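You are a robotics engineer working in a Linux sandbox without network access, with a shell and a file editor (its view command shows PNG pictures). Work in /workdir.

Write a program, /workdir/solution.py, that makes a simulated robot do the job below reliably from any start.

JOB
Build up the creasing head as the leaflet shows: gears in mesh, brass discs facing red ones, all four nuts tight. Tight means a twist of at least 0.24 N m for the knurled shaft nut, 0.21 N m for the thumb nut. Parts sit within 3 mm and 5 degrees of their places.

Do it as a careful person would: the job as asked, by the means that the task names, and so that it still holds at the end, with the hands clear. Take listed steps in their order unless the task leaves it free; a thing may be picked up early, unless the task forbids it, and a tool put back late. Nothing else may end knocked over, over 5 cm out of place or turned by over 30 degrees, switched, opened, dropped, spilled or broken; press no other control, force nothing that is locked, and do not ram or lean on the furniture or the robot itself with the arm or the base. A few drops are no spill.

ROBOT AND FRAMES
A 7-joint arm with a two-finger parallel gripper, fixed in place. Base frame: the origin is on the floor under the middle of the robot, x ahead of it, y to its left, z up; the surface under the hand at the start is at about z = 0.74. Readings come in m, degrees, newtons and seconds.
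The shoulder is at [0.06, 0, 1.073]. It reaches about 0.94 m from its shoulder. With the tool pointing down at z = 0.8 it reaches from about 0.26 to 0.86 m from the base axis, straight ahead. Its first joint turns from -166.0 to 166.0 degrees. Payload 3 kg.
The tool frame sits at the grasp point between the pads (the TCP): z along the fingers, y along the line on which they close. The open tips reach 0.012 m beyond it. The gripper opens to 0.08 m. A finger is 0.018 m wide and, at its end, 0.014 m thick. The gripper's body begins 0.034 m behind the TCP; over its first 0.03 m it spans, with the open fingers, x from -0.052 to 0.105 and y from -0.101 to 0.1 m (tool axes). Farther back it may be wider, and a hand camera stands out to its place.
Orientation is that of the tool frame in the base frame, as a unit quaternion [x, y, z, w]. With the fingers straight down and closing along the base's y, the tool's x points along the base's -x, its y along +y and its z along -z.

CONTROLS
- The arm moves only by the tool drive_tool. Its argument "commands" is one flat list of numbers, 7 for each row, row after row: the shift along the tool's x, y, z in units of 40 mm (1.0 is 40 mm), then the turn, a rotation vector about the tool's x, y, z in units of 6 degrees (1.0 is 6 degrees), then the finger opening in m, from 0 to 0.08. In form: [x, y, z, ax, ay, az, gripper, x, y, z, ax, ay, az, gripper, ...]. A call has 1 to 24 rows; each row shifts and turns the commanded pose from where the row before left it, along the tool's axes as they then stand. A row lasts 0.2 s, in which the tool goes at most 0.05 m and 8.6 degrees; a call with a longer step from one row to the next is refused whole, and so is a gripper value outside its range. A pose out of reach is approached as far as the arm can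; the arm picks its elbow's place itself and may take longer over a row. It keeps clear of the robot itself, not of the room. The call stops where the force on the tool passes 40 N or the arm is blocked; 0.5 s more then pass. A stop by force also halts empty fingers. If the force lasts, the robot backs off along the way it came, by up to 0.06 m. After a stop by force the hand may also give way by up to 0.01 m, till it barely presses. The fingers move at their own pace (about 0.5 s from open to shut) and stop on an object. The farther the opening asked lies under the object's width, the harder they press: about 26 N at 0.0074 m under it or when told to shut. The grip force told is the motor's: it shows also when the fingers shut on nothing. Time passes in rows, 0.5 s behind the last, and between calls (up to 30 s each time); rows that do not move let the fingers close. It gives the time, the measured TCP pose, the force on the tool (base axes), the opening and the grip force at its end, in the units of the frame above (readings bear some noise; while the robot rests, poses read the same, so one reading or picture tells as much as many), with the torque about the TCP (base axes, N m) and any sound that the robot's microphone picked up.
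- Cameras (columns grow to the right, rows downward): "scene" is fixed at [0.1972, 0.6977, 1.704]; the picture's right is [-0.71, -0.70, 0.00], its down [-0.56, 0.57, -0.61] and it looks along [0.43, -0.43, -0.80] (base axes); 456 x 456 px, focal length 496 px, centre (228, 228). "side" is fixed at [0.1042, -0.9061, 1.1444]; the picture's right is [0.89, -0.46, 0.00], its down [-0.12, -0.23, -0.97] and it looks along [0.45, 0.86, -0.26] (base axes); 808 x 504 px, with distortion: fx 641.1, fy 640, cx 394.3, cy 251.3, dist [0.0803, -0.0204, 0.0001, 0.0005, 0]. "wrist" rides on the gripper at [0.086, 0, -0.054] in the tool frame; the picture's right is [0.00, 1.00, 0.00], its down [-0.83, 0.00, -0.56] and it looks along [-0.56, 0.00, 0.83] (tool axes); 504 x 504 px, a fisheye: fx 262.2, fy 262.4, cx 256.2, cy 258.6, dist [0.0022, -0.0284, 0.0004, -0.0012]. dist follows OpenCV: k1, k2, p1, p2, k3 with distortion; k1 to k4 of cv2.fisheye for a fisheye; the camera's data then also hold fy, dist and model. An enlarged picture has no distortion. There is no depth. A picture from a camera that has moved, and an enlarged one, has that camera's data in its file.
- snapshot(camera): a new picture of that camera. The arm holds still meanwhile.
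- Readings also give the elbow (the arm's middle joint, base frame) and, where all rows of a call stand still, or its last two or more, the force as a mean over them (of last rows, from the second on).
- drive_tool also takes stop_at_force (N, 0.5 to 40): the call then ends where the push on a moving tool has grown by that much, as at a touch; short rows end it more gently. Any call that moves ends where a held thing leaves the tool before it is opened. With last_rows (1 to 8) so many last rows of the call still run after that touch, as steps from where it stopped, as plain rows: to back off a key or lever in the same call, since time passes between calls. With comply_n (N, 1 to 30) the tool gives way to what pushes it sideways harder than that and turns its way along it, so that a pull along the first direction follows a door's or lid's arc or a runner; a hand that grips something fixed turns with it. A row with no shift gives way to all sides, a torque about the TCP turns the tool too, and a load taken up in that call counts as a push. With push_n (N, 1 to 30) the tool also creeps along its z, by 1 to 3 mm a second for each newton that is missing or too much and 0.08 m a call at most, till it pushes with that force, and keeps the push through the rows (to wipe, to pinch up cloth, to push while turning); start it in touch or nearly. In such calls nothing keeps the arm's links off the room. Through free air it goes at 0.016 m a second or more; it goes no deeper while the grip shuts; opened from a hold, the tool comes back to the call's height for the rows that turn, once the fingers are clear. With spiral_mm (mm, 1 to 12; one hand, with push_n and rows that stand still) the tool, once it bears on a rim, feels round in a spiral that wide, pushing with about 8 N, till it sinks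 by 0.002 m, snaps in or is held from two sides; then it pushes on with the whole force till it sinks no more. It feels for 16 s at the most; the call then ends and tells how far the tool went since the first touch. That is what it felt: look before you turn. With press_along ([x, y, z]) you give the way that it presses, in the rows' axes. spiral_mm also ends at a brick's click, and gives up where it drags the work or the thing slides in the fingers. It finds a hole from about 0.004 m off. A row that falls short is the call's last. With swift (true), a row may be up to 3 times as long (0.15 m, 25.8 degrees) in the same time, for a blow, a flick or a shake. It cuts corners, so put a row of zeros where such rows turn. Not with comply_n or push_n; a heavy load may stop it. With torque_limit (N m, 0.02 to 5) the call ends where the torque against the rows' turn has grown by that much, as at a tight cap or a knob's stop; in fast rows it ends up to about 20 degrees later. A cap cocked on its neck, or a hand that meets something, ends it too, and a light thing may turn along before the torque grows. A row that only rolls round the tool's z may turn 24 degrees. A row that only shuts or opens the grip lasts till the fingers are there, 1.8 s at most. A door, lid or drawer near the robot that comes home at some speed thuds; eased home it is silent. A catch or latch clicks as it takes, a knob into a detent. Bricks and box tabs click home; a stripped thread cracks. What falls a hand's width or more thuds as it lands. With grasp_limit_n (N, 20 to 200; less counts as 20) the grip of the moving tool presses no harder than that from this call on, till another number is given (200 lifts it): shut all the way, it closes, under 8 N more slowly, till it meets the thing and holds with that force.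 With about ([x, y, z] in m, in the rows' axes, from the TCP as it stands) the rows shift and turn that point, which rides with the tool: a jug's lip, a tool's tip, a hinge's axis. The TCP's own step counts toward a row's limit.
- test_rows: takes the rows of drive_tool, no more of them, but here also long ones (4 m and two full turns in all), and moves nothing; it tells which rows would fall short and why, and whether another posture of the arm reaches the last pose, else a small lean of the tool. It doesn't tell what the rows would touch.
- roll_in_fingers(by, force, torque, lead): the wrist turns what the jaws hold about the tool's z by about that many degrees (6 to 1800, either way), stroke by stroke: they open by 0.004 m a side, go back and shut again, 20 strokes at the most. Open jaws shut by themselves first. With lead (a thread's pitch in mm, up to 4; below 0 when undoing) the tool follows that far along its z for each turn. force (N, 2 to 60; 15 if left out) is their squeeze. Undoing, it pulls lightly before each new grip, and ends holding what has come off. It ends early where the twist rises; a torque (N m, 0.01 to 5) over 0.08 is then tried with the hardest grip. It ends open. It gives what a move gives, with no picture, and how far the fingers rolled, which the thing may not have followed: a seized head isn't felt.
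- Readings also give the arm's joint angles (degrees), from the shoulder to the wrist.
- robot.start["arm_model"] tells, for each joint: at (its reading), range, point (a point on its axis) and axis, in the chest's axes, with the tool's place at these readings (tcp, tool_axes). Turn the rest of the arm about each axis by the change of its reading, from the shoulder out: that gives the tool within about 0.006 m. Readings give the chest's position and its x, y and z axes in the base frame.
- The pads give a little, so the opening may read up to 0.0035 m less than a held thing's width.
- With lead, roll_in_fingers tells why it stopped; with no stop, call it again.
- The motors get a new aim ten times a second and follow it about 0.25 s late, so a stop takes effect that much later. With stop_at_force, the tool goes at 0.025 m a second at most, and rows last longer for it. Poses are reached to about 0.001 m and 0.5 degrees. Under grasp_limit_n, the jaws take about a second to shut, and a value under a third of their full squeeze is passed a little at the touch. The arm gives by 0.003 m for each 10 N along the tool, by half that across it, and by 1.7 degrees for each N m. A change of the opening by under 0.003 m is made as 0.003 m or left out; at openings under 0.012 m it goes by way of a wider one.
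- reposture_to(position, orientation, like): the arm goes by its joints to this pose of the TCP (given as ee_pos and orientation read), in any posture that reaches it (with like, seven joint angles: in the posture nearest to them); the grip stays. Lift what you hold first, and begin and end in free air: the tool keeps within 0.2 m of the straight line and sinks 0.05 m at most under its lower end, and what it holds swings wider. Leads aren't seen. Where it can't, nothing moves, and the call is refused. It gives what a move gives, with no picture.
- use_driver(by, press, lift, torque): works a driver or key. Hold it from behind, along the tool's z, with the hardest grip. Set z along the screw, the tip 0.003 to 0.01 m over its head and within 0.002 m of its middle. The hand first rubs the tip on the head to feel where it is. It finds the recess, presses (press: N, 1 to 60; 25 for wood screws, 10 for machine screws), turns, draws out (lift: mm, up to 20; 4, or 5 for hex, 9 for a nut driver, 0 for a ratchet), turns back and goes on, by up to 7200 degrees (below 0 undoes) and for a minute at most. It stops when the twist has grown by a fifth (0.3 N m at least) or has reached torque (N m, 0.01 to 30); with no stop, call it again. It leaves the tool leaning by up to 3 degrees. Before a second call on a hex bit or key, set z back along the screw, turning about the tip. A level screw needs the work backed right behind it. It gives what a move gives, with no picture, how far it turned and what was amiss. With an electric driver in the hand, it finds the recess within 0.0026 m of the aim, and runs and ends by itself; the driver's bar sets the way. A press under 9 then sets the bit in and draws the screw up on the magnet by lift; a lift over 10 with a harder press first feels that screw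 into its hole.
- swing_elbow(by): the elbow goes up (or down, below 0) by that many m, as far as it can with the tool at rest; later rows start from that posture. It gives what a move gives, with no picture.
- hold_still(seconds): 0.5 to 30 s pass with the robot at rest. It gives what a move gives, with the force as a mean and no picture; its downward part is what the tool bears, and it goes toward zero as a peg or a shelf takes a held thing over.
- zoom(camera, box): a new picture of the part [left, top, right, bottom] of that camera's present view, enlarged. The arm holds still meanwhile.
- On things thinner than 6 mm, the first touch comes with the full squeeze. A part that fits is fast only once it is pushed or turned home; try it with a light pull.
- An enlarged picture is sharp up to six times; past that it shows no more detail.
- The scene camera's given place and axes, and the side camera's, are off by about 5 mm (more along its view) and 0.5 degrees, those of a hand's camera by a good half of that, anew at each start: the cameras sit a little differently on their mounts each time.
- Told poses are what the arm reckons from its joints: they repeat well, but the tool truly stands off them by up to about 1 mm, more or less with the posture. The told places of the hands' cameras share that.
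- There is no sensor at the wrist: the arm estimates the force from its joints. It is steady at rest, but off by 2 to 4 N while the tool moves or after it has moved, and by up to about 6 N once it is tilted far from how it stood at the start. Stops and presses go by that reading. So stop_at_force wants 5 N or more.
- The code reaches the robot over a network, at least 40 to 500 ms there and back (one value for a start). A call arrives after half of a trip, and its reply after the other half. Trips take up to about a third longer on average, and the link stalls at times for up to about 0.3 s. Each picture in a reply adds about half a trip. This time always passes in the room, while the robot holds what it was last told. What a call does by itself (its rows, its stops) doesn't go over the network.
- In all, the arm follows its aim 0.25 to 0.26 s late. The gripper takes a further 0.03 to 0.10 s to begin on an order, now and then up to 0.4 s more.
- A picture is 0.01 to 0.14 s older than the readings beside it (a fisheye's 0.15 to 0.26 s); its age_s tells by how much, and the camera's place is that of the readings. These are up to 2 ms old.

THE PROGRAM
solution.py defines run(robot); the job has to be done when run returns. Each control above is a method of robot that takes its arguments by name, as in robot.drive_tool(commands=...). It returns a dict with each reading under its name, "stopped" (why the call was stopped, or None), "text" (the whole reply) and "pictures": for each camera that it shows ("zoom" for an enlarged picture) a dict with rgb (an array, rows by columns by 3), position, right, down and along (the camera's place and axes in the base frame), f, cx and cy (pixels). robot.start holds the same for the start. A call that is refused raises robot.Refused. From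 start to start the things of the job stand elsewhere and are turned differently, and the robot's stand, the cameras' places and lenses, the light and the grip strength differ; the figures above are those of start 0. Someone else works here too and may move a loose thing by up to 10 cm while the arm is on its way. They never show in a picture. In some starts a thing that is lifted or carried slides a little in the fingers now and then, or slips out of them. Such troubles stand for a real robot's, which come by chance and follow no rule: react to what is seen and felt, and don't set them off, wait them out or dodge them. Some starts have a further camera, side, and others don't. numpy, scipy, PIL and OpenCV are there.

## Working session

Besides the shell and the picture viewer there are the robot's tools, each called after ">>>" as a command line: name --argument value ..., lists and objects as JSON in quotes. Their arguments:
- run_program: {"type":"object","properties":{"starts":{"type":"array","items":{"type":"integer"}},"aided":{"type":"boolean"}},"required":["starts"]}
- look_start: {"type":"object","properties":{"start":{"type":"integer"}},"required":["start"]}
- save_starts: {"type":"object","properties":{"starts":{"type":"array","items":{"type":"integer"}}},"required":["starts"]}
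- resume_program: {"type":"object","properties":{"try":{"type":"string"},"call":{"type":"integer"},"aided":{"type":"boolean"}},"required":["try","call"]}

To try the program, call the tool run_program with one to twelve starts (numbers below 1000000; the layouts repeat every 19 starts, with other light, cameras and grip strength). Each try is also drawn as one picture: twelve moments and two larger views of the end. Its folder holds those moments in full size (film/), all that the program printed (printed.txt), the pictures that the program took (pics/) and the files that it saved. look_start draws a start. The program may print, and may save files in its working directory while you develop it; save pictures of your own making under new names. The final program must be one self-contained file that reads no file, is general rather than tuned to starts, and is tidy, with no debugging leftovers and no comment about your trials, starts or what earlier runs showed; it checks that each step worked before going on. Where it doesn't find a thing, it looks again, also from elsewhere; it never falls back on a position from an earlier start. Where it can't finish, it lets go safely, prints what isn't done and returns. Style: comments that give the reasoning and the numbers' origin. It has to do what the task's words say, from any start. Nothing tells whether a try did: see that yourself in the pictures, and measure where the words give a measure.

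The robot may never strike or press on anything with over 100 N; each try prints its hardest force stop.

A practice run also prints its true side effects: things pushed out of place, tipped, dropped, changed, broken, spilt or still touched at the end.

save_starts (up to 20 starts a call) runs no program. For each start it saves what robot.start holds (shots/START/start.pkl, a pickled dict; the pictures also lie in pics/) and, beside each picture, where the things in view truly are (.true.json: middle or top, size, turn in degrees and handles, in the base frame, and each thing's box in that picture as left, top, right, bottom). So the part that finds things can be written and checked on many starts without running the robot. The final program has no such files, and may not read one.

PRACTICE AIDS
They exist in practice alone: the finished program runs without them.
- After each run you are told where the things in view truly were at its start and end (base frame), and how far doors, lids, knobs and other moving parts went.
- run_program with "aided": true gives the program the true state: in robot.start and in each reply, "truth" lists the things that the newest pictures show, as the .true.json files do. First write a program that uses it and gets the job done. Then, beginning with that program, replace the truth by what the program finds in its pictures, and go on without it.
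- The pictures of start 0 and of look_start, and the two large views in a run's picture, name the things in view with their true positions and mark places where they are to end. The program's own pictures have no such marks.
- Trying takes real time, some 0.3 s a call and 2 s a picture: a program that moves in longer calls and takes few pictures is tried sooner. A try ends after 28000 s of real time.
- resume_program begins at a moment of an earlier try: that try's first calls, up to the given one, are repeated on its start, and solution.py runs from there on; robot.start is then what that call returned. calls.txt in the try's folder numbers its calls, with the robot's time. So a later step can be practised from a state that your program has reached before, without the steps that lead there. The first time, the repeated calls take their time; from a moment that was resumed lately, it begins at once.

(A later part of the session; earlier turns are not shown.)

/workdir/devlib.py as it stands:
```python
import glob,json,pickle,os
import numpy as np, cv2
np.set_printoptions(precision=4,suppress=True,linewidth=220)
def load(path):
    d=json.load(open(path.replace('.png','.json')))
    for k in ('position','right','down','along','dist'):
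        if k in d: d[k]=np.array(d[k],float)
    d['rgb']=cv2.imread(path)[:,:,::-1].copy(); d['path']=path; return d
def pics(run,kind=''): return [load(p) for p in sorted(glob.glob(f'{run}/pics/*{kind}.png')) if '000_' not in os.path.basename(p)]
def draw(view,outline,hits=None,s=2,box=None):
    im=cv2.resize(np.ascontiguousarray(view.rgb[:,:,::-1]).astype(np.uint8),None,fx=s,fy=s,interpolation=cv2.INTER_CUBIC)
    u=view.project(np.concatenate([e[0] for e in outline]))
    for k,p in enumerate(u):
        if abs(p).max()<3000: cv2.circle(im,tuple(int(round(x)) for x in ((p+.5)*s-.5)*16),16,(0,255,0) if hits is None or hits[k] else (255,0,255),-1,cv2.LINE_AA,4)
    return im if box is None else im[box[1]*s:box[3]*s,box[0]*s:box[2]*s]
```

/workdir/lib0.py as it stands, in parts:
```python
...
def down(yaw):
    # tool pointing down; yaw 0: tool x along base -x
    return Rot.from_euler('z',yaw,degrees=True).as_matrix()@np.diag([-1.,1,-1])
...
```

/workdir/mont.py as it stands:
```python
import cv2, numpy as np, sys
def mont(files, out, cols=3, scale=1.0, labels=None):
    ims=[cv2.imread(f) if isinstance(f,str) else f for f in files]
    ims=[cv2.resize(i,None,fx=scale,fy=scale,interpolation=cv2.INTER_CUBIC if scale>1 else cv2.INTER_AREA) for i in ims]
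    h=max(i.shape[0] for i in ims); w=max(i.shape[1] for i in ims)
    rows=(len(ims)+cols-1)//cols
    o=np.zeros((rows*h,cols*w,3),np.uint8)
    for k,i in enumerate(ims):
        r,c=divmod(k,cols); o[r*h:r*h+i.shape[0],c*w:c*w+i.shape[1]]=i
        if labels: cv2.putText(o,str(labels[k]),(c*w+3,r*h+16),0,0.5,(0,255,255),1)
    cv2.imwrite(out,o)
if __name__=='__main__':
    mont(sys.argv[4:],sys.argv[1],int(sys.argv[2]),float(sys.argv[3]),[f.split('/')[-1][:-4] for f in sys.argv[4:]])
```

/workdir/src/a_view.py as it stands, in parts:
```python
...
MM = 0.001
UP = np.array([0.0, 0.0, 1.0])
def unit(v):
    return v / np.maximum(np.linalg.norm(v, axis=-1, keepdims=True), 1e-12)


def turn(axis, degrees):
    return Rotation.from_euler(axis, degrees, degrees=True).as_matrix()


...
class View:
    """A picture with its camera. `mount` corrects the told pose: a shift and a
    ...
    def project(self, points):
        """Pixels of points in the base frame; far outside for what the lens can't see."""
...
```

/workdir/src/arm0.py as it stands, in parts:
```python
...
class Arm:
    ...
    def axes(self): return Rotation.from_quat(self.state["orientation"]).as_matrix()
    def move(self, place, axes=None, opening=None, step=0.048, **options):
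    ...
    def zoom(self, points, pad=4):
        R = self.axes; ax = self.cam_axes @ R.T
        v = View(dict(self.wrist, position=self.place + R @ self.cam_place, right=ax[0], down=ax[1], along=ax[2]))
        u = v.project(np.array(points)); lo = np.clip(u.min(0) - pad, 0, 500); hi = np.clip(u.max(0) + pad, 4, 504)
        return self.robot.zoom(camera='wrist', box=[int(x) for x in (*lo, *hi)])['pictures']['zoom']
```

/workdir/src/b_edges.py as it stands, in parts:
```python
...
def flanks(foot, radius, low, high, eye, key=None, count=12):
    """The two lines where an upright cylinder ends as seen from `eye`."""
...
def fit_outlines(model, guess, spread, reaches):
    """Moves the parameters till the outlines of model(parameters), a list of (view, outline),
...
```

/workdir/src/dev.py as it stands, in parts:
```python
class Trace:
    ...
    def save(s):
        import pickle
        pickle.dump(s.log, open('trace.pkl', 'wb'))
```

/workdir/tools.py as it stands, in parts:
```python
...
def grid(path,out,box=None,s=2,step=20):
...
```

View /workdir/v/a.png

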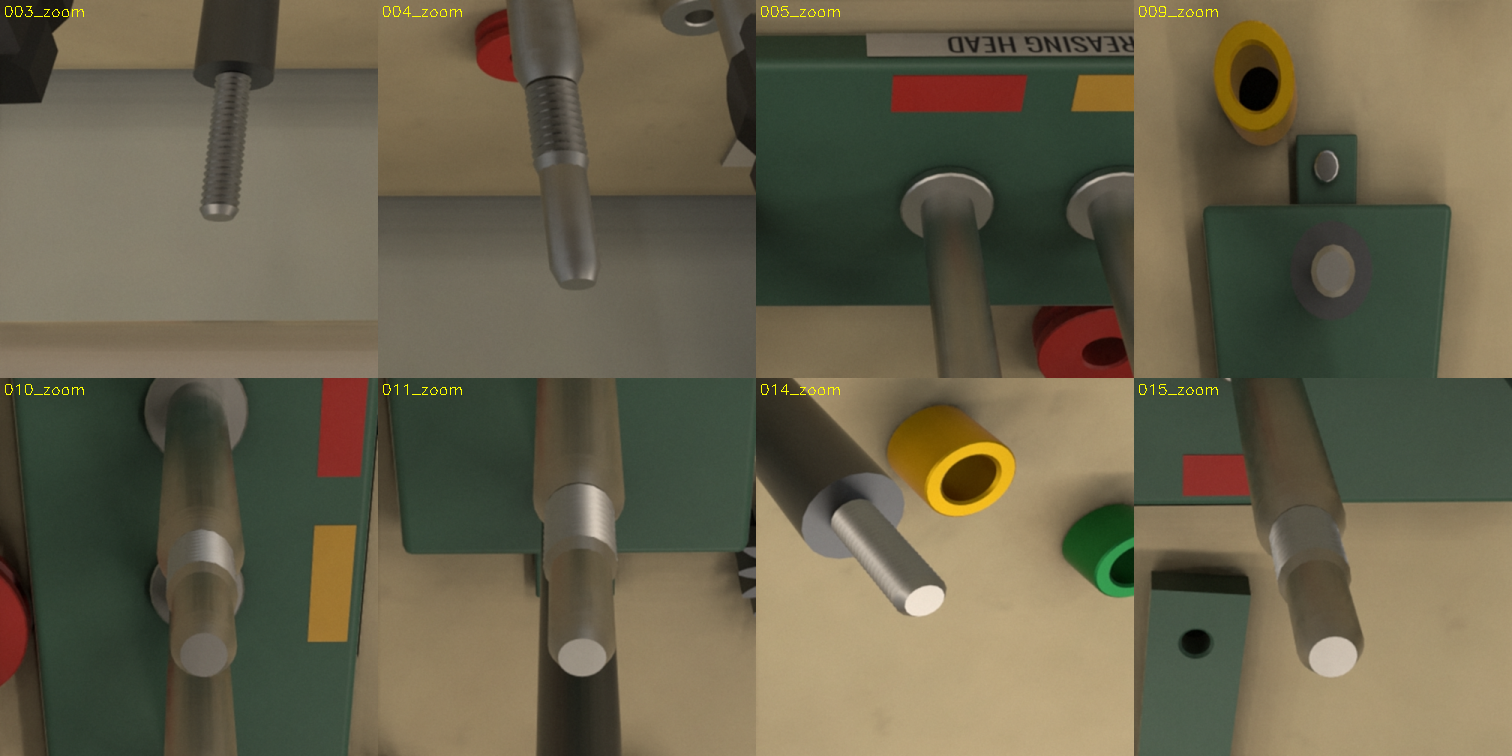

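```bash
cd /workdir && cat > t_x.py <<'EOF'
from devlib import *; from mont import mont
for f in ('a_view','b_edges'): exec(open(f'src/{f}.py').read())
q=pickle.load(open('cal.pkl','rb'))[0]
V={int(os.path.basename(p['path'])[:3]):View(p,q[:6]) for p in pics('runs/014_start0','zoom')}
def ray(v,u): return unit(np.r_[(np.array(u)-v.centre)/v.focal,1]@v.axes)
def tri(*obs):
    A=np.zeros((3,3)); b=np.zeros(3)
    for k,u,o in obs:
        v=V[k]; d=ray(v,(np.array(u)-np.array(o)*378)/0.75); P=np.eye(3)-np.outer(d,d); A+=P; b+=P@v.eye
    X=np.linalg.solve(A,b); return X,[round(1000*np.linalg.norm(np.cross(ray(V[k],(np.array(u)-np.array(o)*378)/0.75),X-V[k].eye)),2) for k,u,o in obs]
print('stud',tri((3,(219,215.5),(0,0)),(9,(1333,271),(3,0)),(14,(924,600),(2,1))))
print('shoulder',tri((3,(234,75),(0,0)),(9,(1331,270),(3,0)),(14,(853,515),(2,1))))
print('tip',tri((4,(577,283.5),(1,0)),(10,(203.5,654),(0,1)),(15,(1332.5,656),(3,1))))
print('washer',tri((5,(947,207),(2,0)),(10,(196,409),(0,1))))
print('label',tri((5,(893,75.5),(2,0)),(15,(1183,455),(3,1))) )
ax=np.array([0.6607,0.0247])
for name,u in dict(shoulder=(553,76),thread_end=(560,152),pilot=(563,166),chamfer=(573,255)).items():
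    v=V[4]; d=ray(v,(np.array(u)-[378,0])/0.75); r={'shoulder':.0065,'thread_end':.006,'pilot':.005,'chamfer':.005}[name]
    t=(np.dot(ax-v.eye[:2],unit(d[:2]))-r)/np.linalg.norm(d[:2]); print(name,v.eye+t*d)
EOF
python3 t_x.py; python3 mont.py v/a.png 3 1 runs/014_start0/pics/00[345]_zoom.png
```

```text
stud (array([ 0.6609, -0.0422,  0.924 ]), [np.float64(0.4), np.float64(0.17), np.float64(0.25)])
shoulder (array([ 0.6611, -0.0424,  0.897 ]), [np.float64(0.54), np.float64(0.38), np.float64(0.19)])
tip (array([0.6611, 0.0248, 0.912 ]), [np.float64(0.14), np.float64(0.08), np.float64(0.16)])
washer (array([0.6613, 0.0242, 0.7572]), [np.float64(0.84), np.float64(0.84)])
label (array([0.6239, 0.0248, 0.7405]), [np.float64(16.88), np.float64(16.88)])
shoulder [0.6541 0.0245 0.873 ]
thread_end [0.6548 0.0239 0.8893]
pilot [0.6557 0.0243 0.8918]
chamfer [0.6558 0.0239 0.9086]
```

```bash
cd /workdir && cat > t_x.py <<'EOF'
from devlib import *; from mont import mont
for f in ('a_view','b_edges'): exec(open(f'src/{f}.py').read())
q=pickle.load(open('cal.pkl','rb'))[0]
ims=[]
for path,c0,r0,h0 in (('runs/013_start0/pics/237_zoom.png',[0.6565,-0.4575,0.972],0.013,0.014),('runs/013_start0/pics/240_zoom.png',[0.6606,-0.0421,0.94],0.013,0.014),('runs/010_start0/pics/095_zoom.png',[0.5,-0.35,0.98],0.017,0.014)):
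    v=View(load(path),q[:6])
    def ray(u): return unit(np.r_[(np.array(u)-v.centre)/v.focal,1]@v.axes)
    print(path,v.eye,v.focal)
    ims.append(cv2.resize(cv2.convertScaleAbs(cv2.imread(path),alpha=2.2 if '013' in path else 1),None,fx=1,fy=1))
import tools as T
for k,im in enumerate(ims):
    T.grid(im,f'v/g{k}.png',box=(100,80,400,340),s=2,step=20)
mont([f'v/g{k}.png' for k in range(3)],'v/a.png',3,0.85)
EOF
python3 t_x.py
```

```text
runs/013_start0/pics/237_zoom.png [ 0.583  -0.4069  1.0373] [604.4 604.4]
runs/013_start0/pics/240_zoom.png [ 0.6632 -0.1328  1.0035] [517.9 517.9]
runs/010_start0/pics/095_zoom.png [ 0.4081 -0.3512  1.0374] [517.9 517.9]
```

View /workdir/v/a.png

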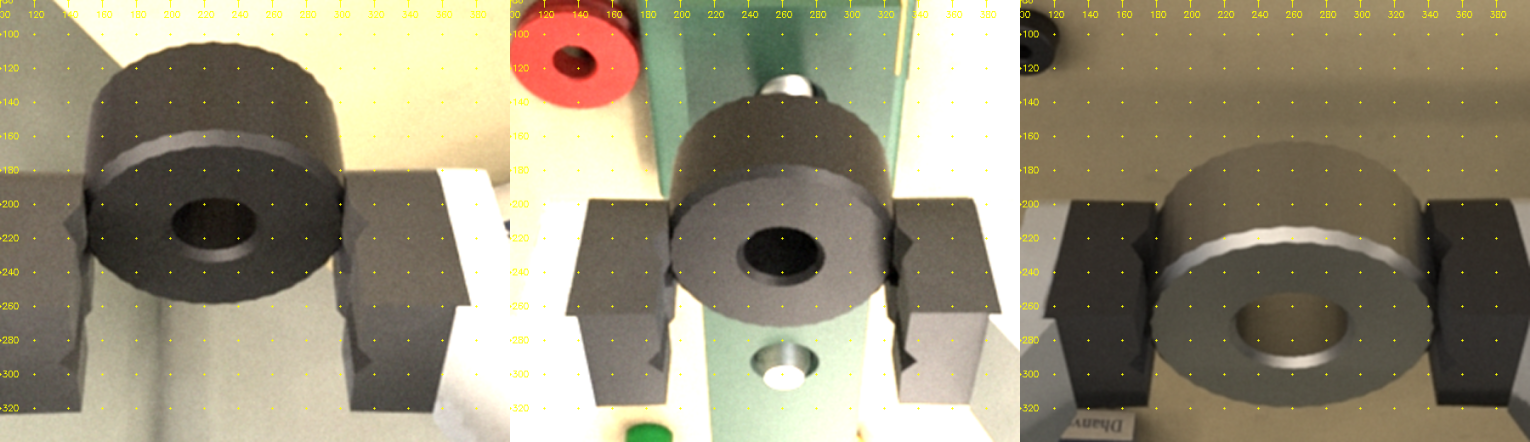

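```bash
cd /workdir && cat > t_x.py <<'EOF'
from devlib import *; from mont import mont
for f in ('a_view','b_edges'): exec(open(f'src/{f}.py').read())
q=pickle.load(open('cal.pkl','rb'))[0]
ims=[]
for path,c0,r0,h0 in (('runs/013_start0/pics/240_zoom.png',[0.6606,-0.045,0.939],0.0135,0.014),('runs/010_start0/pics/095_zoom.png',[0.5,-0.35,0.982],0.017,0.014)):
    v=View(load(path),q[:6]); v.rgb=np.clip(v.rgb*(2.2 if '013' in path else 1),0,255)
    a=np.linspace(0,2*np.pi,40,endpoint=False)
    b0=np.arctan2(*(v.eye-c0)[1::-1]); fr=b0+np.linspace(-1.2,1.2,15); bk=fr+np.pi
    def m(p):
        c=p[:3]; r,h,rh,ch=p[3:]
        return [(v,[arc(c,r-ch,fr),arc(c-ch*UP,r,fr),arc(c,r-ch,bk),arc(c-(h-ch)*UP,r,fr),arc(c,-rh,a)]+flanks(c,r,-h,0,v.eye))]
    best=None
    for dz in (-.003,0,.003):
      for dx in (-.003,0,.003):
        p,h=fit_outlines(m,[*(np.array(c0)+[0,dx,dz]),r0,h0,0.005,0.001],[.003,.003,.003,.0001,.002,.001,.0003],[14,10,8,6,4,3,2])
        if best is None or h[0].mean()>best[0]: best=(h[0].mean(),p,h)
    _,p,h=best; print(best[0],p); ims.append(draw(*m(p)[0],h[0],2,(100,80,400,340)))
mont(ims,'v/a.png',2,1)
EOF
python3 t_x.py
```

```text
0.7580645161290323 [ 0.6622 -0.0456  0.9386  0.0135  0.0137  0.0051  0.0004]
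0.6854838709677419 [ 0.5048 -0.3498  0.9748  0.0169  0.0149  0.0066  0.001 ]
```

View /workdir/v/a.png

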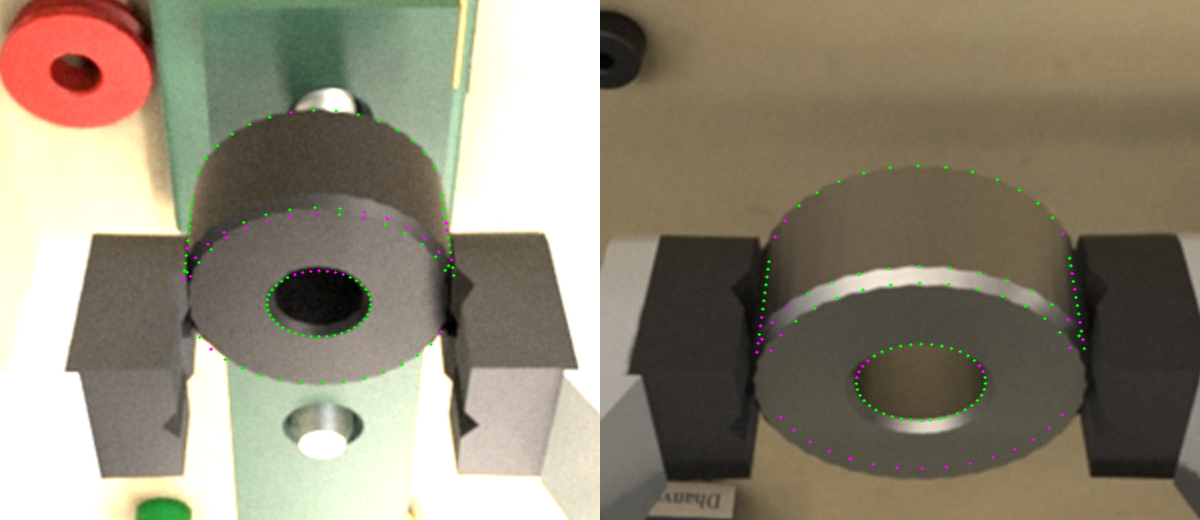

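```bash
cd /workdir && python3 - <<'EOF'
import pickle,numpy as np
np.set_printoptions(precision=4,suppress=True,linewidth=200)
for n in (0,5,18):
    s=pickle.load(open(f'shots/{n}/start.pkl','rb'))
    print(n,s['chest position'],s['chest axes'],s['ee_pos'],s['joint angles'])
print(s['arm_model']); print(s.keys())
print([tuple(np.round(pickle.load(open(f'shots/{n}/start.pkl','rb'))['chest position'],3)) for n in range(19)][0:19:1].__repr__().replace('np.float64',''))
EOF
ls runs/004_start0/pics | grep png | tr '\n' ' '; cat runs/004_start0/printed.txt | cut -c1-250 | head -20; python3 mont.py v/a.png 3 0.62 runs/004_start0/pics/{003,004,008,009,013,017}_zoom.png
```

```text
0 [0.0002, -0.0, 1.0729] [[1.0, -0.0002, 0.0], [0.0002, 1.0, 0.0], [0.0, 0.0, 1.0]] [0.425, -0.0041, 1.0942] [0.1, -33.9, -0.6, 147.8, -0.5, 66.0, -0.3]
5 [0.0001, 0.0, 1.073] [[1.0, -0.0002, 0.0], [0.0002, 1.0, 0.0], [0.0, 0.0, 1.0]] [0.3364, 0.2083, 1.13] [49.2, -39.4, -10.0, 145.7, -6.6, 73.3, 43.3]
18 [-0.0, 0.0001, 1.0731] [[1.0, 0.0, 0.0], [0.0, 1.0, 0.0], [0.0, 0.0, 1.0]] [0.4412, -0.1233, 1.0773] [-16.6, -26.1, -1.3, 144.3, -0.6, 61.8, -17.4]
{'at': [-16.56, -26.11, -1.26, 144.31, -0.65, 61.76, -17.39], 'range': [[-164.0, 164.0], [-99.0, 99.0], [-164.0, 164.0], [6.0, 174.0], [-164.0, 164.0], [-33.0, 179.0], [-209.0, 119.0]], 'point': [[0.06, 0.0, 0.0], [0.06, 0.0, 0.0], [-0.0733, 0.0396, 0.2838], [-0.0028, 0.0168, 0.3201], [0.357, -0.0969, 0.2113], [0.357, -0.0969, 0.2113], [0.441, -0.1233, 0.1043]], 'axis': [[0.0, 0.0, 1.0], [0.2851, 0.9585, 0.0], [-0.4219, 0.1255, 0.8979], [0.304, 0.9526, 0.0097], [0.8409, -0.2635, -0.4726], [0.2989, 0.9543, -0.0003], [0.0004, -0.0004, -1.0]], 'slides': [False, False, False, False, False, False, False], 'tcp': [0.4411, -0.1233, 0.0043], 'tool_axes': [[-1.0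, 0.0, -0.0004], [0.0, 1.0, -0.0004], [0.0004, -0.0004, -1.0]]}
dict_keys(['stopped', 'text', 'clock', 'ee_pos', 'orientation', 'contact_force', 'torque', 'gripper_width', 'grip_force', 'joint angles', 'elbow', 'chest position', 'chest axes', 'pictures', 'arm_model'])
[((0.0), (-0.0), (1.073)), ((-0.0), (-0.0), (1.073)), ((0.0), (-0.0), (1.073)), ((-0.0), (-0.0), (1.073)), ((0.0), (0.0), (1.073)), ((0.0), (0.0), (1.073)), ((0.0), (0.0), (1.073)), ((0.0), (0.0), (1.073)), ((0.0), (0.0), (1.073)), ((-0.0), (0.0), (1.073)), ((0.0), (-0.0), (1.073)), ((0.0), (-0.0), (1.073)), ((0.0), (0.0), (1.073)), ((0.0), (-0.0), (1.073)), ((0.0), (-0.0), (1.073)), ((0.0), (0.0), (1.073)), ((0.0), (0.0), (1.073)), ((-0.0), (-0.0), (1.073)), ((-0.0), (0.0), (1.073))]
000_scene.png 000_side.png 000_wrist.png 003_zoom.png 004_zoom.png 008_zoom.png 009_zoom.png 013_zoom.png 017_zoom.png 023_zoom.png 027_zoom.png 030_zoom.png  t 3.4 [0.4498, -0.3497, 0.9005] [0.277, 0.961, -0.001, 0.0] F [-0.6, -0.8, 0.5] T [0.18, -0.31, 0.13] w 0.08 0.0 None []
[-19.5, 11.9, -22.1, 132.5, 7.3, 36.6, -14.8]
 t 8.2 [0.4498, -0.3498, 0.8995] [0.874, 0.486, 0.0, 0.001] F [-0.4, -2.2, 0.1] T [0.38, -0.17, 0.14] w 0.08 0.0 None []
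[-8.4, 13.3, -33.0, 132.4, 12.0, 36.9, 71.6]
 t 15.1 [0.4498, -0.3499, 0.8995] [-0.484, 0.875, 0.0, 0.001] F [-0.9, -2.1, -0.9] T [0.34, -0.19, -0.01] w 0.08 0.0 None []
[-30.7, 11.3, -11.1, 132.6, 3.8, 36.3, -102.5]
 t 19.5 [0.4499, -0.3497, 0.9006] [0.961, -0.276, 0.001, 0.001] F [-0.7, -2.1, -0.2] T [0.23, -0.15, 0.01] w 0.08 0.1 None []
[-40.6, 10.9, -1.3, 132.7, 0.2, 36.2, -190.0]
 t 26.3 [0.4501, -0.3509, 0.9005] [-0.003, 1.0, -0.001, -0.001] F [0.2, -1.2, 0.1] T [0.31, -0.21, 0.16] w 0.08 0.2 None []
 t 29.9 [0.4502, -0.3492, 0.8999] [0.001, 1.0, 0.001, 0.001] F [-0.9, -0.8, 0.3] T [0.22, -0.29, 0.2] w 0.0302 0.1 None []
 t 33.3 [0.4493, -0.35, 0.9] [0.001, 1.0, 0.002, 0.001] F [-0.8, -0.5, 0.4] T [0.21, -0.25, 0.19] w 0.0 18.8 None []
zero t 36.5 [0.4498, -0.3505, 0.9001] [0.001, 1.0, 0.002, 0.001] F [-1.5, -1.6, 0.8] T [0.31, -0.32, 0.13] w 0.0301 0.2 None []
zero t 37.4 [0.4498, -0.3505, 0.9002] [0.001, 1.0, 0.002, 0.001] F [-1.4, -1.5, 0.8] T [0.3, -0.32, 0.14] w 0.0301 0.0 None []
zero t 38.4 [0.4498, -0.3505, 0.9002] [0.001, 1.0, 0.002, 0.001] F [-1.3, -1.5, 0.6] T [0.31, -0.31, 0.13] w 0.0301 0.0 None []
0.2mm t 39.3 [0.4498, -0.3504, 0.9001] [0.001, 1.0, 0.002, 0.001] F [-1.3, -1.5, 0.9] T [0.3, -0.3, 0.13] w 0.0301 0.1 None []
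0.2mm t 40.2 [0.4498, -0.3505, 0.9002] [0.001, 1.0, 0.002, 0.001] F [-1.3, -1.6, 0.8] T [0.32, -0.31, 0.13] w 0.0301 0.1 None []
0.2mm t 41.1 [0.4498, -0.3505, 0.9002] [0.001, 1.0, 0.002, 0.001] F [-1.4, -1.6, 0.8] T [0.31, -0.32, 0.13] w 0.0301 0.1 None []
0.2mm t 42.0 [0.449, -0.3503, 0.9] [0.001, 1.0, 0.002, 0.001] F [0.0, -1.8, 0.6] T [0.3, -0.26, 0.17] w 0.0301 0.0 None []
0.2mm t 42.9 [0.449, -0.3502, 0.9] [0.001, 1.0, 0.002, 0.001] F [-0.1, -1.8, 0.7] T [0.3, -0.27, 0.18] w 0.0301 0.1 None []
120mm t 44.7 [0.3284, -0.3496, 0.8997] [0.001, 1.0, 0.001, 0.002] F [0.5, -2.2, 0.7] T [0.43, -0.28, -0.01] w 0.0301 0.1 None []
```

View /workdir/v/a.png

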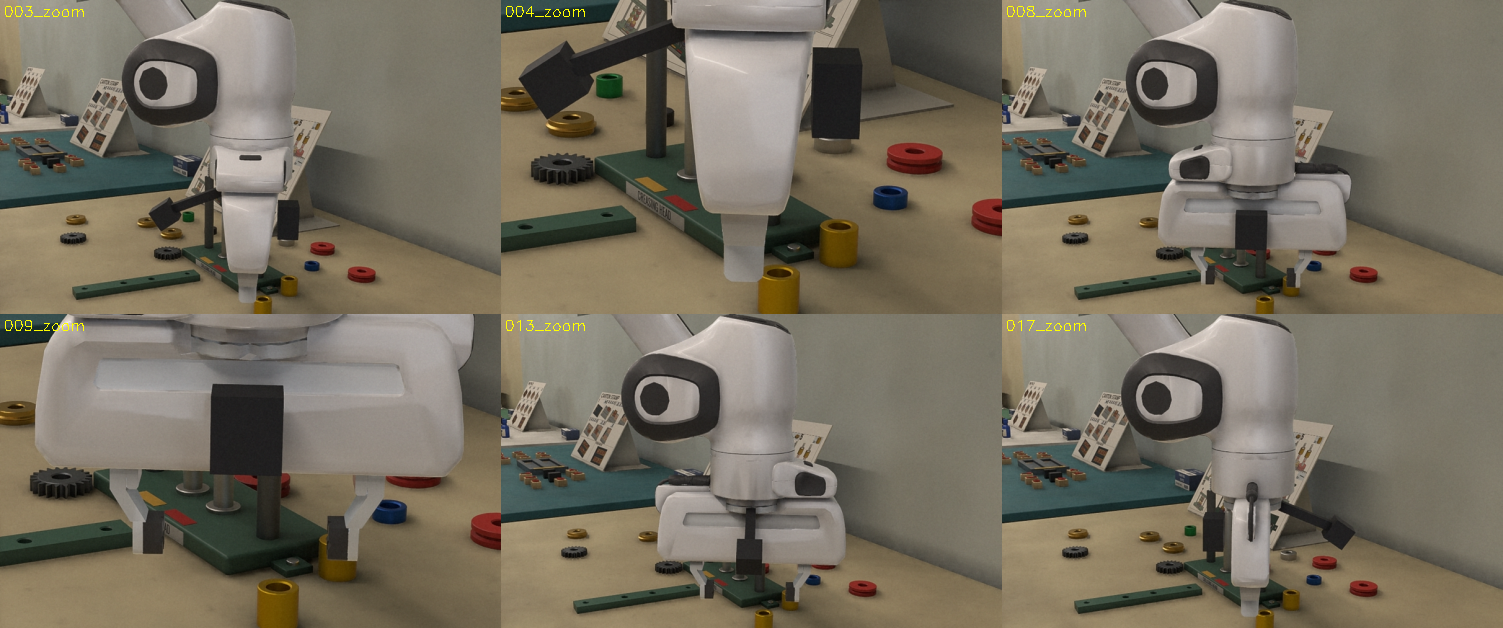

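```bash
cd /workdir && cat > src/c_body.py <<'EOF'


# ---------------------------------------------------------------- the robot's body
def facing(yaw, tilt=0.0):
    """Tool axes with the fingers down. At yaw 0 the hand's camera is on the robot's side; the
    tilt turns about the closing line, so the pads stay upright, and lifts the camera."""
    return turn("z", yaw) @ np.diag([-1.0, 1.0, -1.0]) @ turn("y", tilt)


# Boxes (x from, x to, y from, y to, z from, z to, radius of the edges along z) in mm, measured
# in pictures of the arm. HAND is in the tool's axes. WRIST and FOREARM have their origin where
# joints 5 and 6 cross, z along joint 6, and x towards the tool's axis or along the forearm.
HAND = MM * np.array([
    (-21, 21, -101, 101, -55, -34, 0), (-27, 27, -102, 102, -80, -55, 0),
    (-32, 32, -103, 103, -106, -80, 0), (-52, -25, -16, 16, -82, -38, 0),
    (72, 107, -14, 14, -83, -46, 0), (20, 90, -5, 5, -98, -64, 0),
    (-44, 44, -44, 44, -290, -105, 44), (-34, 34, -88, 0, -148, -105, 12),
    (-14, 14, 0, 104, -127, -100, 0)])
WRIST = MM * np.array([(-49, 100, -50, 50, -57, 45, 49)])
FOREARM = MM * np.array([(-54, 54, -54, 54, 40, 130, 54), (-230, 0, -42, 42, 45, 128, 0),
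                         (-400, -150, -56, 56, -56, 90, 0)])
FINGER = MM * np.array([(-9, 9, 0, 14, -6, 12, 0), (-10, 10, 0, 20, -16, -6, 0),
                        (-11, 11, 4, 27, -34, -16, 0)])
# The links' lengths in robot.start["arm_model"].
UPPER_ARM, LOWER_ARM, ELBOW_OFFSET, WRIST_OFFSET, TOOL_LENGTH = 0.316, 0.384, 0.0825, 0.088, 0.207
LONGEST_REACH = 0.714      # shoulder to wrist; at 0.719 the arm is straight and loses its elbow


def posture(shoulder, place, axes):
    """The frames of wrist and forearm with the elbow at its highest, or None if out of reach."""
    upper, lower = np.hypot(UPPER_ARM, ELBOW_OFFSET), np.hypot(LOWER_ARM, ELBOW_OFFSET)
    z = axes[:, 2]
    hub = place - TOOL_LENGTH * z
    forearm = unit(hub - shoulder)
    for _ in range(8):
        out = unit(forearm - (forearm @ z) * z)
        wrist = hub - WRIST_OFFSET * out
        reach = np.linalg.norm(wrist - shoulder)
        line = (wrist - shoulder) / reach
        dip = np.arccos(min((lower ** 2 + reach ** 2 - upper ** 2) / (2 * lower * reach), 1.0))
        dip += np.arctan2(ELBOW_OFFSET, LOWER_ARM)
        forearm = np.cos(dip) * line - np.sin(dip) * unit(UP - line[2] * line)
    # With the forearm within 15 degrees of the tool's axis, the wrist would flip.
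    if not 0.25 < reach < LONGEST_REACH or forearm @ z > np.cos(np.radians(15)):
        return None
    pin = np.cross(out, z)
    return [(wrist, np.stack([x, np.cross(pin, x), pin], 1)) for x in (out, forearm)]


def fingers(opening):
    boxes = FINGER + np.array([0, 0, 1, 1, 0, 0, 0]) * opening / 2
    mirrored = boxes.copy()
    mirrored[:, 2:4] = -boxes[:, 3:1:-1]
    return np.concatenate([boxes, mirrored])


def gap(boxes, origin, axes, points):
    """The least distance from the boxes to the points; below 0 if one is inside."""
    if not len(points):
        return 1.0
    middle, half = (boxes[:, 1:6:2] + boxes[:, :6:2]) / 2, (boxes[:, 1:6:2] - boxes[:, :6:2]) / 2
    radius = boxes[:, 6]
    over = np.abs(((points - origin) @ axes)[:, None] - middle) - half
    x, y = over[..., 0] + radius, over[..., 1] + radius
    flat = np.hypot(np.maximum(x, 0), np.maximum(y, 0)) + np.minimum(np.maximum(x, y), 0) - radius
    z = over[..., 2]
    return np.min(np.hypot(np.maximum(flat, 0), np.maximum(z, 0)) + np.minimum(np.maximum(flat, z), 0))


def lowest(boxes, origin, axes):
    """The height of the boxes' lowest corner."""
    ends = boxes[:, :6].reshape(-1, 3, 2) * axes[2][:, None]
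    return origin[2] + ends.min(2).sum(1).min()
EOF
cat > src/test2.py <<'EOF'
def run(robot):
    robot=Trace(robot); a=Arm(robot)
    def z(cam,p,r):
        v=View(robot.start['pictures'][cam]); u=v.project(np.array(p)+np.vstack([np.eye(3),-np.eye(3)])*r); lo=np.clip(u.min(0),0,None); hi=np.minimum(u.max(0),v.rgb.shape[1::-1])
        robot.zoom(camera=cam,box=[int(x) for x in (*lo,*hi)])
    for p,yaw,tilt in (([0.80,-0.30,0.85],-20,-10),([0.5,-0.6,0.85],-50,-10),([0.45,0.2,0.85],20,0),([0.5,-0.25,0.85],60,25)):
        a.move([*a.aim[0][:2],1.0]); a.move([*p[:2],1.0],facing(yaw,tilt)); 
        print(a.state['joint angles'],a.state['elbow']); a.state=robot.swing_elbow(by=0.1); print(a.state['text'])
        a.move(p); print(a.state['joint angles'],a.state['elbow'],a.state['ee_pos']); time.sleep(.3)
        w=posture(np.array([.06,0,1.073]),a.place,a.axes)[0][0]
        z('side',w-[0.03,0,0.03],0.19); z('scene',w-[0.03,0,0.03],0.19)
    robot.save()
EOF
cat src/a_view.py src/arm0.py src/c_body.py src/dev.py src/test2.py > solution.py
```

```text
(no output)
```

>>> run_program --starts '[0]'

```text
start 0: the program ran to its end; ended at 32 s after 24 calls; force stops 0; side effects: none; picture: runs/015_start0/film.png
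truly, at the start (base frame, m): drive gear middle [0.447, 0.356, 0.746], turned 47.0 degrees; short blue spacer middle [0.628, -0.256, 0.746], turned -30.0 degrees; brass creasing disc middle [0.493, 0.491, 0.747], turned -161.0 degrees; long yellow spacer middle [0.598, -0.153, 0.754], turned -48.0 degrees; brass creasing disc middle [0.633, 0.392, 0.747], turned -79.0 degrees; medium green spacer middle [0.56, -0.229, 0.75], turned -115.0 degrees; brass creasing disc middle [0.645, 0.288, 0.747], turned 107.0 degrees; drive gear middle [0.584, 0.173, 0.746], turned 38.0 degrees; short blue spacer middle [0.793, -0.018, 0.746], turned -140.0 degrees; red grooved disc middle [0.737, 0.089, 0.747], turned -109.0 degrees; long yellow spacer middle [0.685, -0.099, 0.754], turned 12.0 degrees; red grooved disc middle [0.873, 0.054, 0.747], turned -152.0 degrees; medium green spacer middle [0.734, 0.386, 0.75], turned -113.0 degrees; red grooved disc middle [0.843, -0.097, 0.747], turned 29.0 degrees; bridge bar middle [0.471, 0.045, 0.746], turned -4.0 degrees; knurled shaft nut middle [0.81, -0.331, 0.747], turned 18.0 degrees
truly, at the end (base frame, m): drive gear middle [0.447, 0.356, 0.746], turned 47.0 degrees; short blue spacer middle [0.628, -0.256, 0.746], turned -30.0 degrees; brass creasing disc middle [0.493, 0.491, 0.747], turned -161.0 degrees; long yellow spacer middle [0.598, -0.153, 0.754], turned -48.0 degrees; brass creasing disc middle [0.633, 0.392, 0.747], turned -79.0 degrees; medium green spacer middle [0.56, -0.229, 0.75], turned -115.0 degrees; brass creasing disc middle [0.645, 0.288, 0.747], turned 107.0 degrees; drive gear middle [0.584, 0.173, 0.746], turned 38.0 degrees; short blue spacer middle [0.793, -0.018, 0.746], turned -140.0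 degrees; red grooved disc middle [0.737, 0.089, 0.747], turned -109.0 degrees; long yellow spacer middle [0.685, -0.099, 0.754], turned 12.0 degrees; red grooved disc middle [0.873, 0.054, 0.747], turned -152.0 degrees; medium green spacer middle [0.734, 0.386, 0.75], turned -113.0 degrees; red grooved disc middle [0.843, -0.097, 0.747], turned 29.0 degrees; bridge bar middle [0.471, 0.045, 0.746], turned -4.0 degrees; knurled shaft nut middle [0.81, -0.331, 0.747], turned 18.0 degrees
[-16.2, 47.1, -9.8, 61.2, 8.3, 62.5, -5.5] [0.3309, -0.0939, 1.229]
clock: 4.8
ee_pos: [0.7999, -0.3, 0.9998]
orientation: [0.173, 0.981, -0.017, 0.085]
contact_force: [1.2, -2.3, 0.2]
torque: [0.15, 0.13, 0.16]
gripper_width: 0.08
grip_force: 0.0
joint angles: [-16.1, 46.8, -9.8, 61.8, 8.3, 62.0, -5.6]
elbow: [0.331, -0.0929, 1.2299]
out of reach, approached as far as the arm can: row 1
chest position: [0.0002, -0.0, 1.0729]
chest axes: [[1.0, 0.0, 0.0], [0.0, 1.0, 0.0], [0.0, 0.0, 1.0]]
[-16.6, 56.9, -8.4, 66.3, 9.4, 47.4, -6.4] [0.3531, -0.1001, 1.177] [0.7999, -0.3004, 0.8499]
[-38.8, 35.0, -19.5, 83.4, 14.9, 54.0, -12.1] [0.234, -0.1749, 1.287]
clock: 12.5
ee_pos: [0.5003, -0.6003, 1.0001]
orientation: [0.419, 0.904, -0.037, 0.079]
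contact_force: [0.2, 0.0, -0.3]
torque: [0.13, -0.08, -0.01]
gripper_width: 0.08
grip_force: 0.0
joint angles: [-38.7, 35.0, -19.6, 83.5, 14.7, 53.9, -11.9]
elbow: [0.234, -0.1749, 1.287]
out of reach, approached as far as the arm can: row 1
chest position: [0.0002, -0.0, 1.0729]
chest axes: [[1.0, 0.0, 0.0], [0.0, 1.0, 0.0], [0.0, 0.0, 1.0]]
[-40.8, 46.8, -15.9, 86.4, 18.8, 39.2, -14.8] [0.2612, -0.203, 1.2319] [0.5002, -0.601, 0.8506]
[10.3, -14.0, 17.0, 144.9, 5.0, 48.6, 3.3] [0.0559, 0.0239, 1.399]
clock: 21.8
ee_pos: [0.4494, 0.2003, 0.9992]
orientation: [-0.174, 0.985, -0.002, 0.001]
contact_force: [-0.2, -3.0, 0.2]
torque: [0.41, -0.31, -0.02]
gripper_width: 0.08
grip_force: 0.0
joint angles: [10.3, -13.8, 17.0, 144.8, 5.1, 48.5, 3.3]
elbow: [0.057, 0.0241, 1.3991]
out of reach, approached as far as the arm can: row 1
chest position: [0.0002, -0.0, 1.0729]
chest axes: [[1.0, 0.0, 0.0], [0.0, 1.0, 0.0], [0.0, 0.0, 1.0]]
[9.4, 7.6, 16.8, 149.3, -5.9, 23.5, 11.3] [0.175, 0.043, 1.376] [0.4494, 0.1999, 0.8496]
[-12.2, 0.3, -10.5, 129.8, -29.4, 57.4, -65.0] [0.1379, -0.032, 1.3889]
clock: 29.5
ee_pos: [0.5003, -0.2507, 0.9994]
orientation: [-0.488, 0.846, -0.106, -0.187]
contact_force: [0.5, -0.4, 1.0]
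torque: [0.24, -0.12, -0.01]
gripper_width: 0.08
grip_force: 0.1
joint angles: [-12.2, 0.4, -10.4, 129.8, -29.7, 57.2, -64.6]
elbow: [0.1389, -0.032, 1.388]
out of reach, approached as far as the arm can: row 1
chest position: [0.0002, -0.0, 1.0729]
chest axes: [[1.0, 0.0, 0.0], [0.0, 1.0, 0.0], [0.0, 0.0, 1.0]]
[-12.9, 17.8, -11.8, 132.3, -35.4, 38.7, -54.5] [0.226, -0.055, 1.349] [0.5, -0.251, 0.8498]
```

```bash
cd /workdir && cat > t_body.py <<'EOF'
from devlib import *; from mont import mont
for f in ('a_view','c_body'): exec(open(f'src/{f}.py').read())
import sys
st=pickle.load(open('shots/0/start.pkl','rb')); am=st['arm_model']; chest=np.array(st['chest position'])
def fk(q):
    P=np.array(am['point'])+chest; A=np.array(am['axis']); R=np.eye(3); t=np.zeros(3); out=[]
    for i in range(7):
        p=R@P[i]+t; a=R@A[i]; out.append((p,a)); Q=Rotation.from_rotvec(unit(a)*np.radians(q[i]-am['at'][i])).as_matrix()
        R=Q@R; t=Q@(t-p)+p
    return out
def wire(boxes,o,R):
    L=[]
    for x0,x1,y0,y1,z0,z1,r in boxes:
        ring=np.array([(cx+r*np.cos(a),cy+r*np.sin(a)) for k,(cx,cy) in enumerate(((x1-r,y1-r),(x0+r,y1-r),(x0+r,y0+r),(x1-r,y0+r))) for a in np.linspace(k,k+1,6)*np.pi/2])
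        L.append(np.array([(*p,z) for p in ring for z in (z0,z1)])@R.T+o)
    return L
def over(path,place,axes,q,w=0.08,off=(0,0)):
    v=View(load(path)); im=cv2.imread(path); J=fk(q); wr=J[5][0]; pin=-J[5][1] if J[5][1]@np.cross(unit(J[6][0]-wr),axes[:,2])<0 else J[5][1]
    out=unit(np.cross(axes[:,2],pin)); fr=[(wr,np.stack([x,np.cross(pin,x),pin],1)) for x in (out,unit(J[4][1]))]
    ps=posture(np.array([.06,0,1.073]),place,axes); print(wr,ps and ps[0][0],pin,J[4][1],ps and ps[1][1][:,0])
    for col,L in (((0,255,0),wire(np.concatenate([HAND,fingers(w)]),place,axes)),((255,0,255),wire(WRIST,*fr[0])),((0,0,255),wire(FOREARM,*fr[1]))):
        for P in L: cv2.polylines(im,[cv2.convexHull((v.project(P)+off).astype(np.int32))],True,col,1)
    return im
if sys.argv[1]=='a':
    log=pickle.load(open('runs/015_start0/trace.pkl','rb')); Z=[l for l in log if l[1]=='zoom']; F=sorted(glob.glob('runs/015_start0/pics/*zoom.png'))
    ims=[over(f,np.array(l[4]['ee_pos']),Rotation.from_quat(l[4]['orientation']).as_matrix(),l[4]['joint angles']) for f,l in zip(F,Z)]
    mont([cv2.resize(i,None,fx=500/i.shape[0],fy=500/i.shape[0]) for i in (ims[0],ims[2],ims[6],ims[1],ims[5],ims[7])],'v/a.png',3,0.75)
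else:
    Q={-32:[-19.5,11.9,-22.1,132.5,7.3,36.6,-14.8],-122:[-8.4,13.3,-33.0,132.4,12.0,36.9,71.6],58:[-30.7,11.3,-11.1,132.6,3.8,36.3,-102.5],148:[-40.6,10.9,-1.3,132.7,0.2,36.2,-190.0]}
    mont([over(f'runs/004_start0/pics/{k:03d}_zoom.png',np.array([.45,-.35,.9]),facing(y),Q[y]) for k,y in ((3,-32),(4,-32),(8,-122),(9,-122),(13,58),(17,148))],'v/b.png',2,0.95)
EOF
python3 t_body.py a; python3 t_body.py b >/dev/null
```

```text
[ 0.6893 -0.2487  1.0387] [ 0.6864 -0.2546  1.0386] [0.4431 0.8964 0.0154] [ 0.7586 -0.3657 -0.5394] [ 0.7771 -0.3158 -0.5444]
[ 0.6893 -0.2487  1.0387] [ 0.6864 -0.2546  1.0386] [0.4431 0.8964 0.0154] [ 0.7586 -0.3657 -0.5394] [ 0.7771 -0.3158 -0.5444]
[ 0.4404 -0.4949  1.0392] [ 0.4268 -0.5027  1.0391] [0.9003 0.4329 0.0454] [ 0.3534 -0.6662 -0.6568] [ 0.436  -0.5975 -0.6729]
[ 0.4404 -0.4949  1.0392] [ 0.4268 -0.5027  1.0391] [0.9003 0.4329 0.0454] [ 0.3534 -0.6662 -0.6568] [ 0.436  -0.5975 -0.6729]
[0.3745 0.1544 1.0563] [0.3712 0.1598 1.0567] [-0.5221  0.8529 -0.0028] [ 0.3416  0.2062 -0.917 ] [ 0.3538  0.1816 -0.9175]
[0.3745 0.1544 1.0563] [0.3712 0.1598 1.0567] [-0.5221  0.8529 -0.0028] [ 0.3416  0.2062 -0.917 ] [ 0.3538  0.1816 -0.9175]
[ 0.4597 -0.18    1.0595] [ 0.4598 -0.1842  1.0608] [-0.1313  0.9304 -0.3422] [ 0.4376 -0.2553 -0.8621] [ 0.4619 -0.2128 -0.861 ]
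[ 0.4597 -0.18    1.0595] [ 0.4598 -0.1842  1.0608] [-0.1313  0.9304 -0.3422] [ 0.4376 -0.2553 -0.8621] [ 0.4619 -0.2128 -0.861 ]
```

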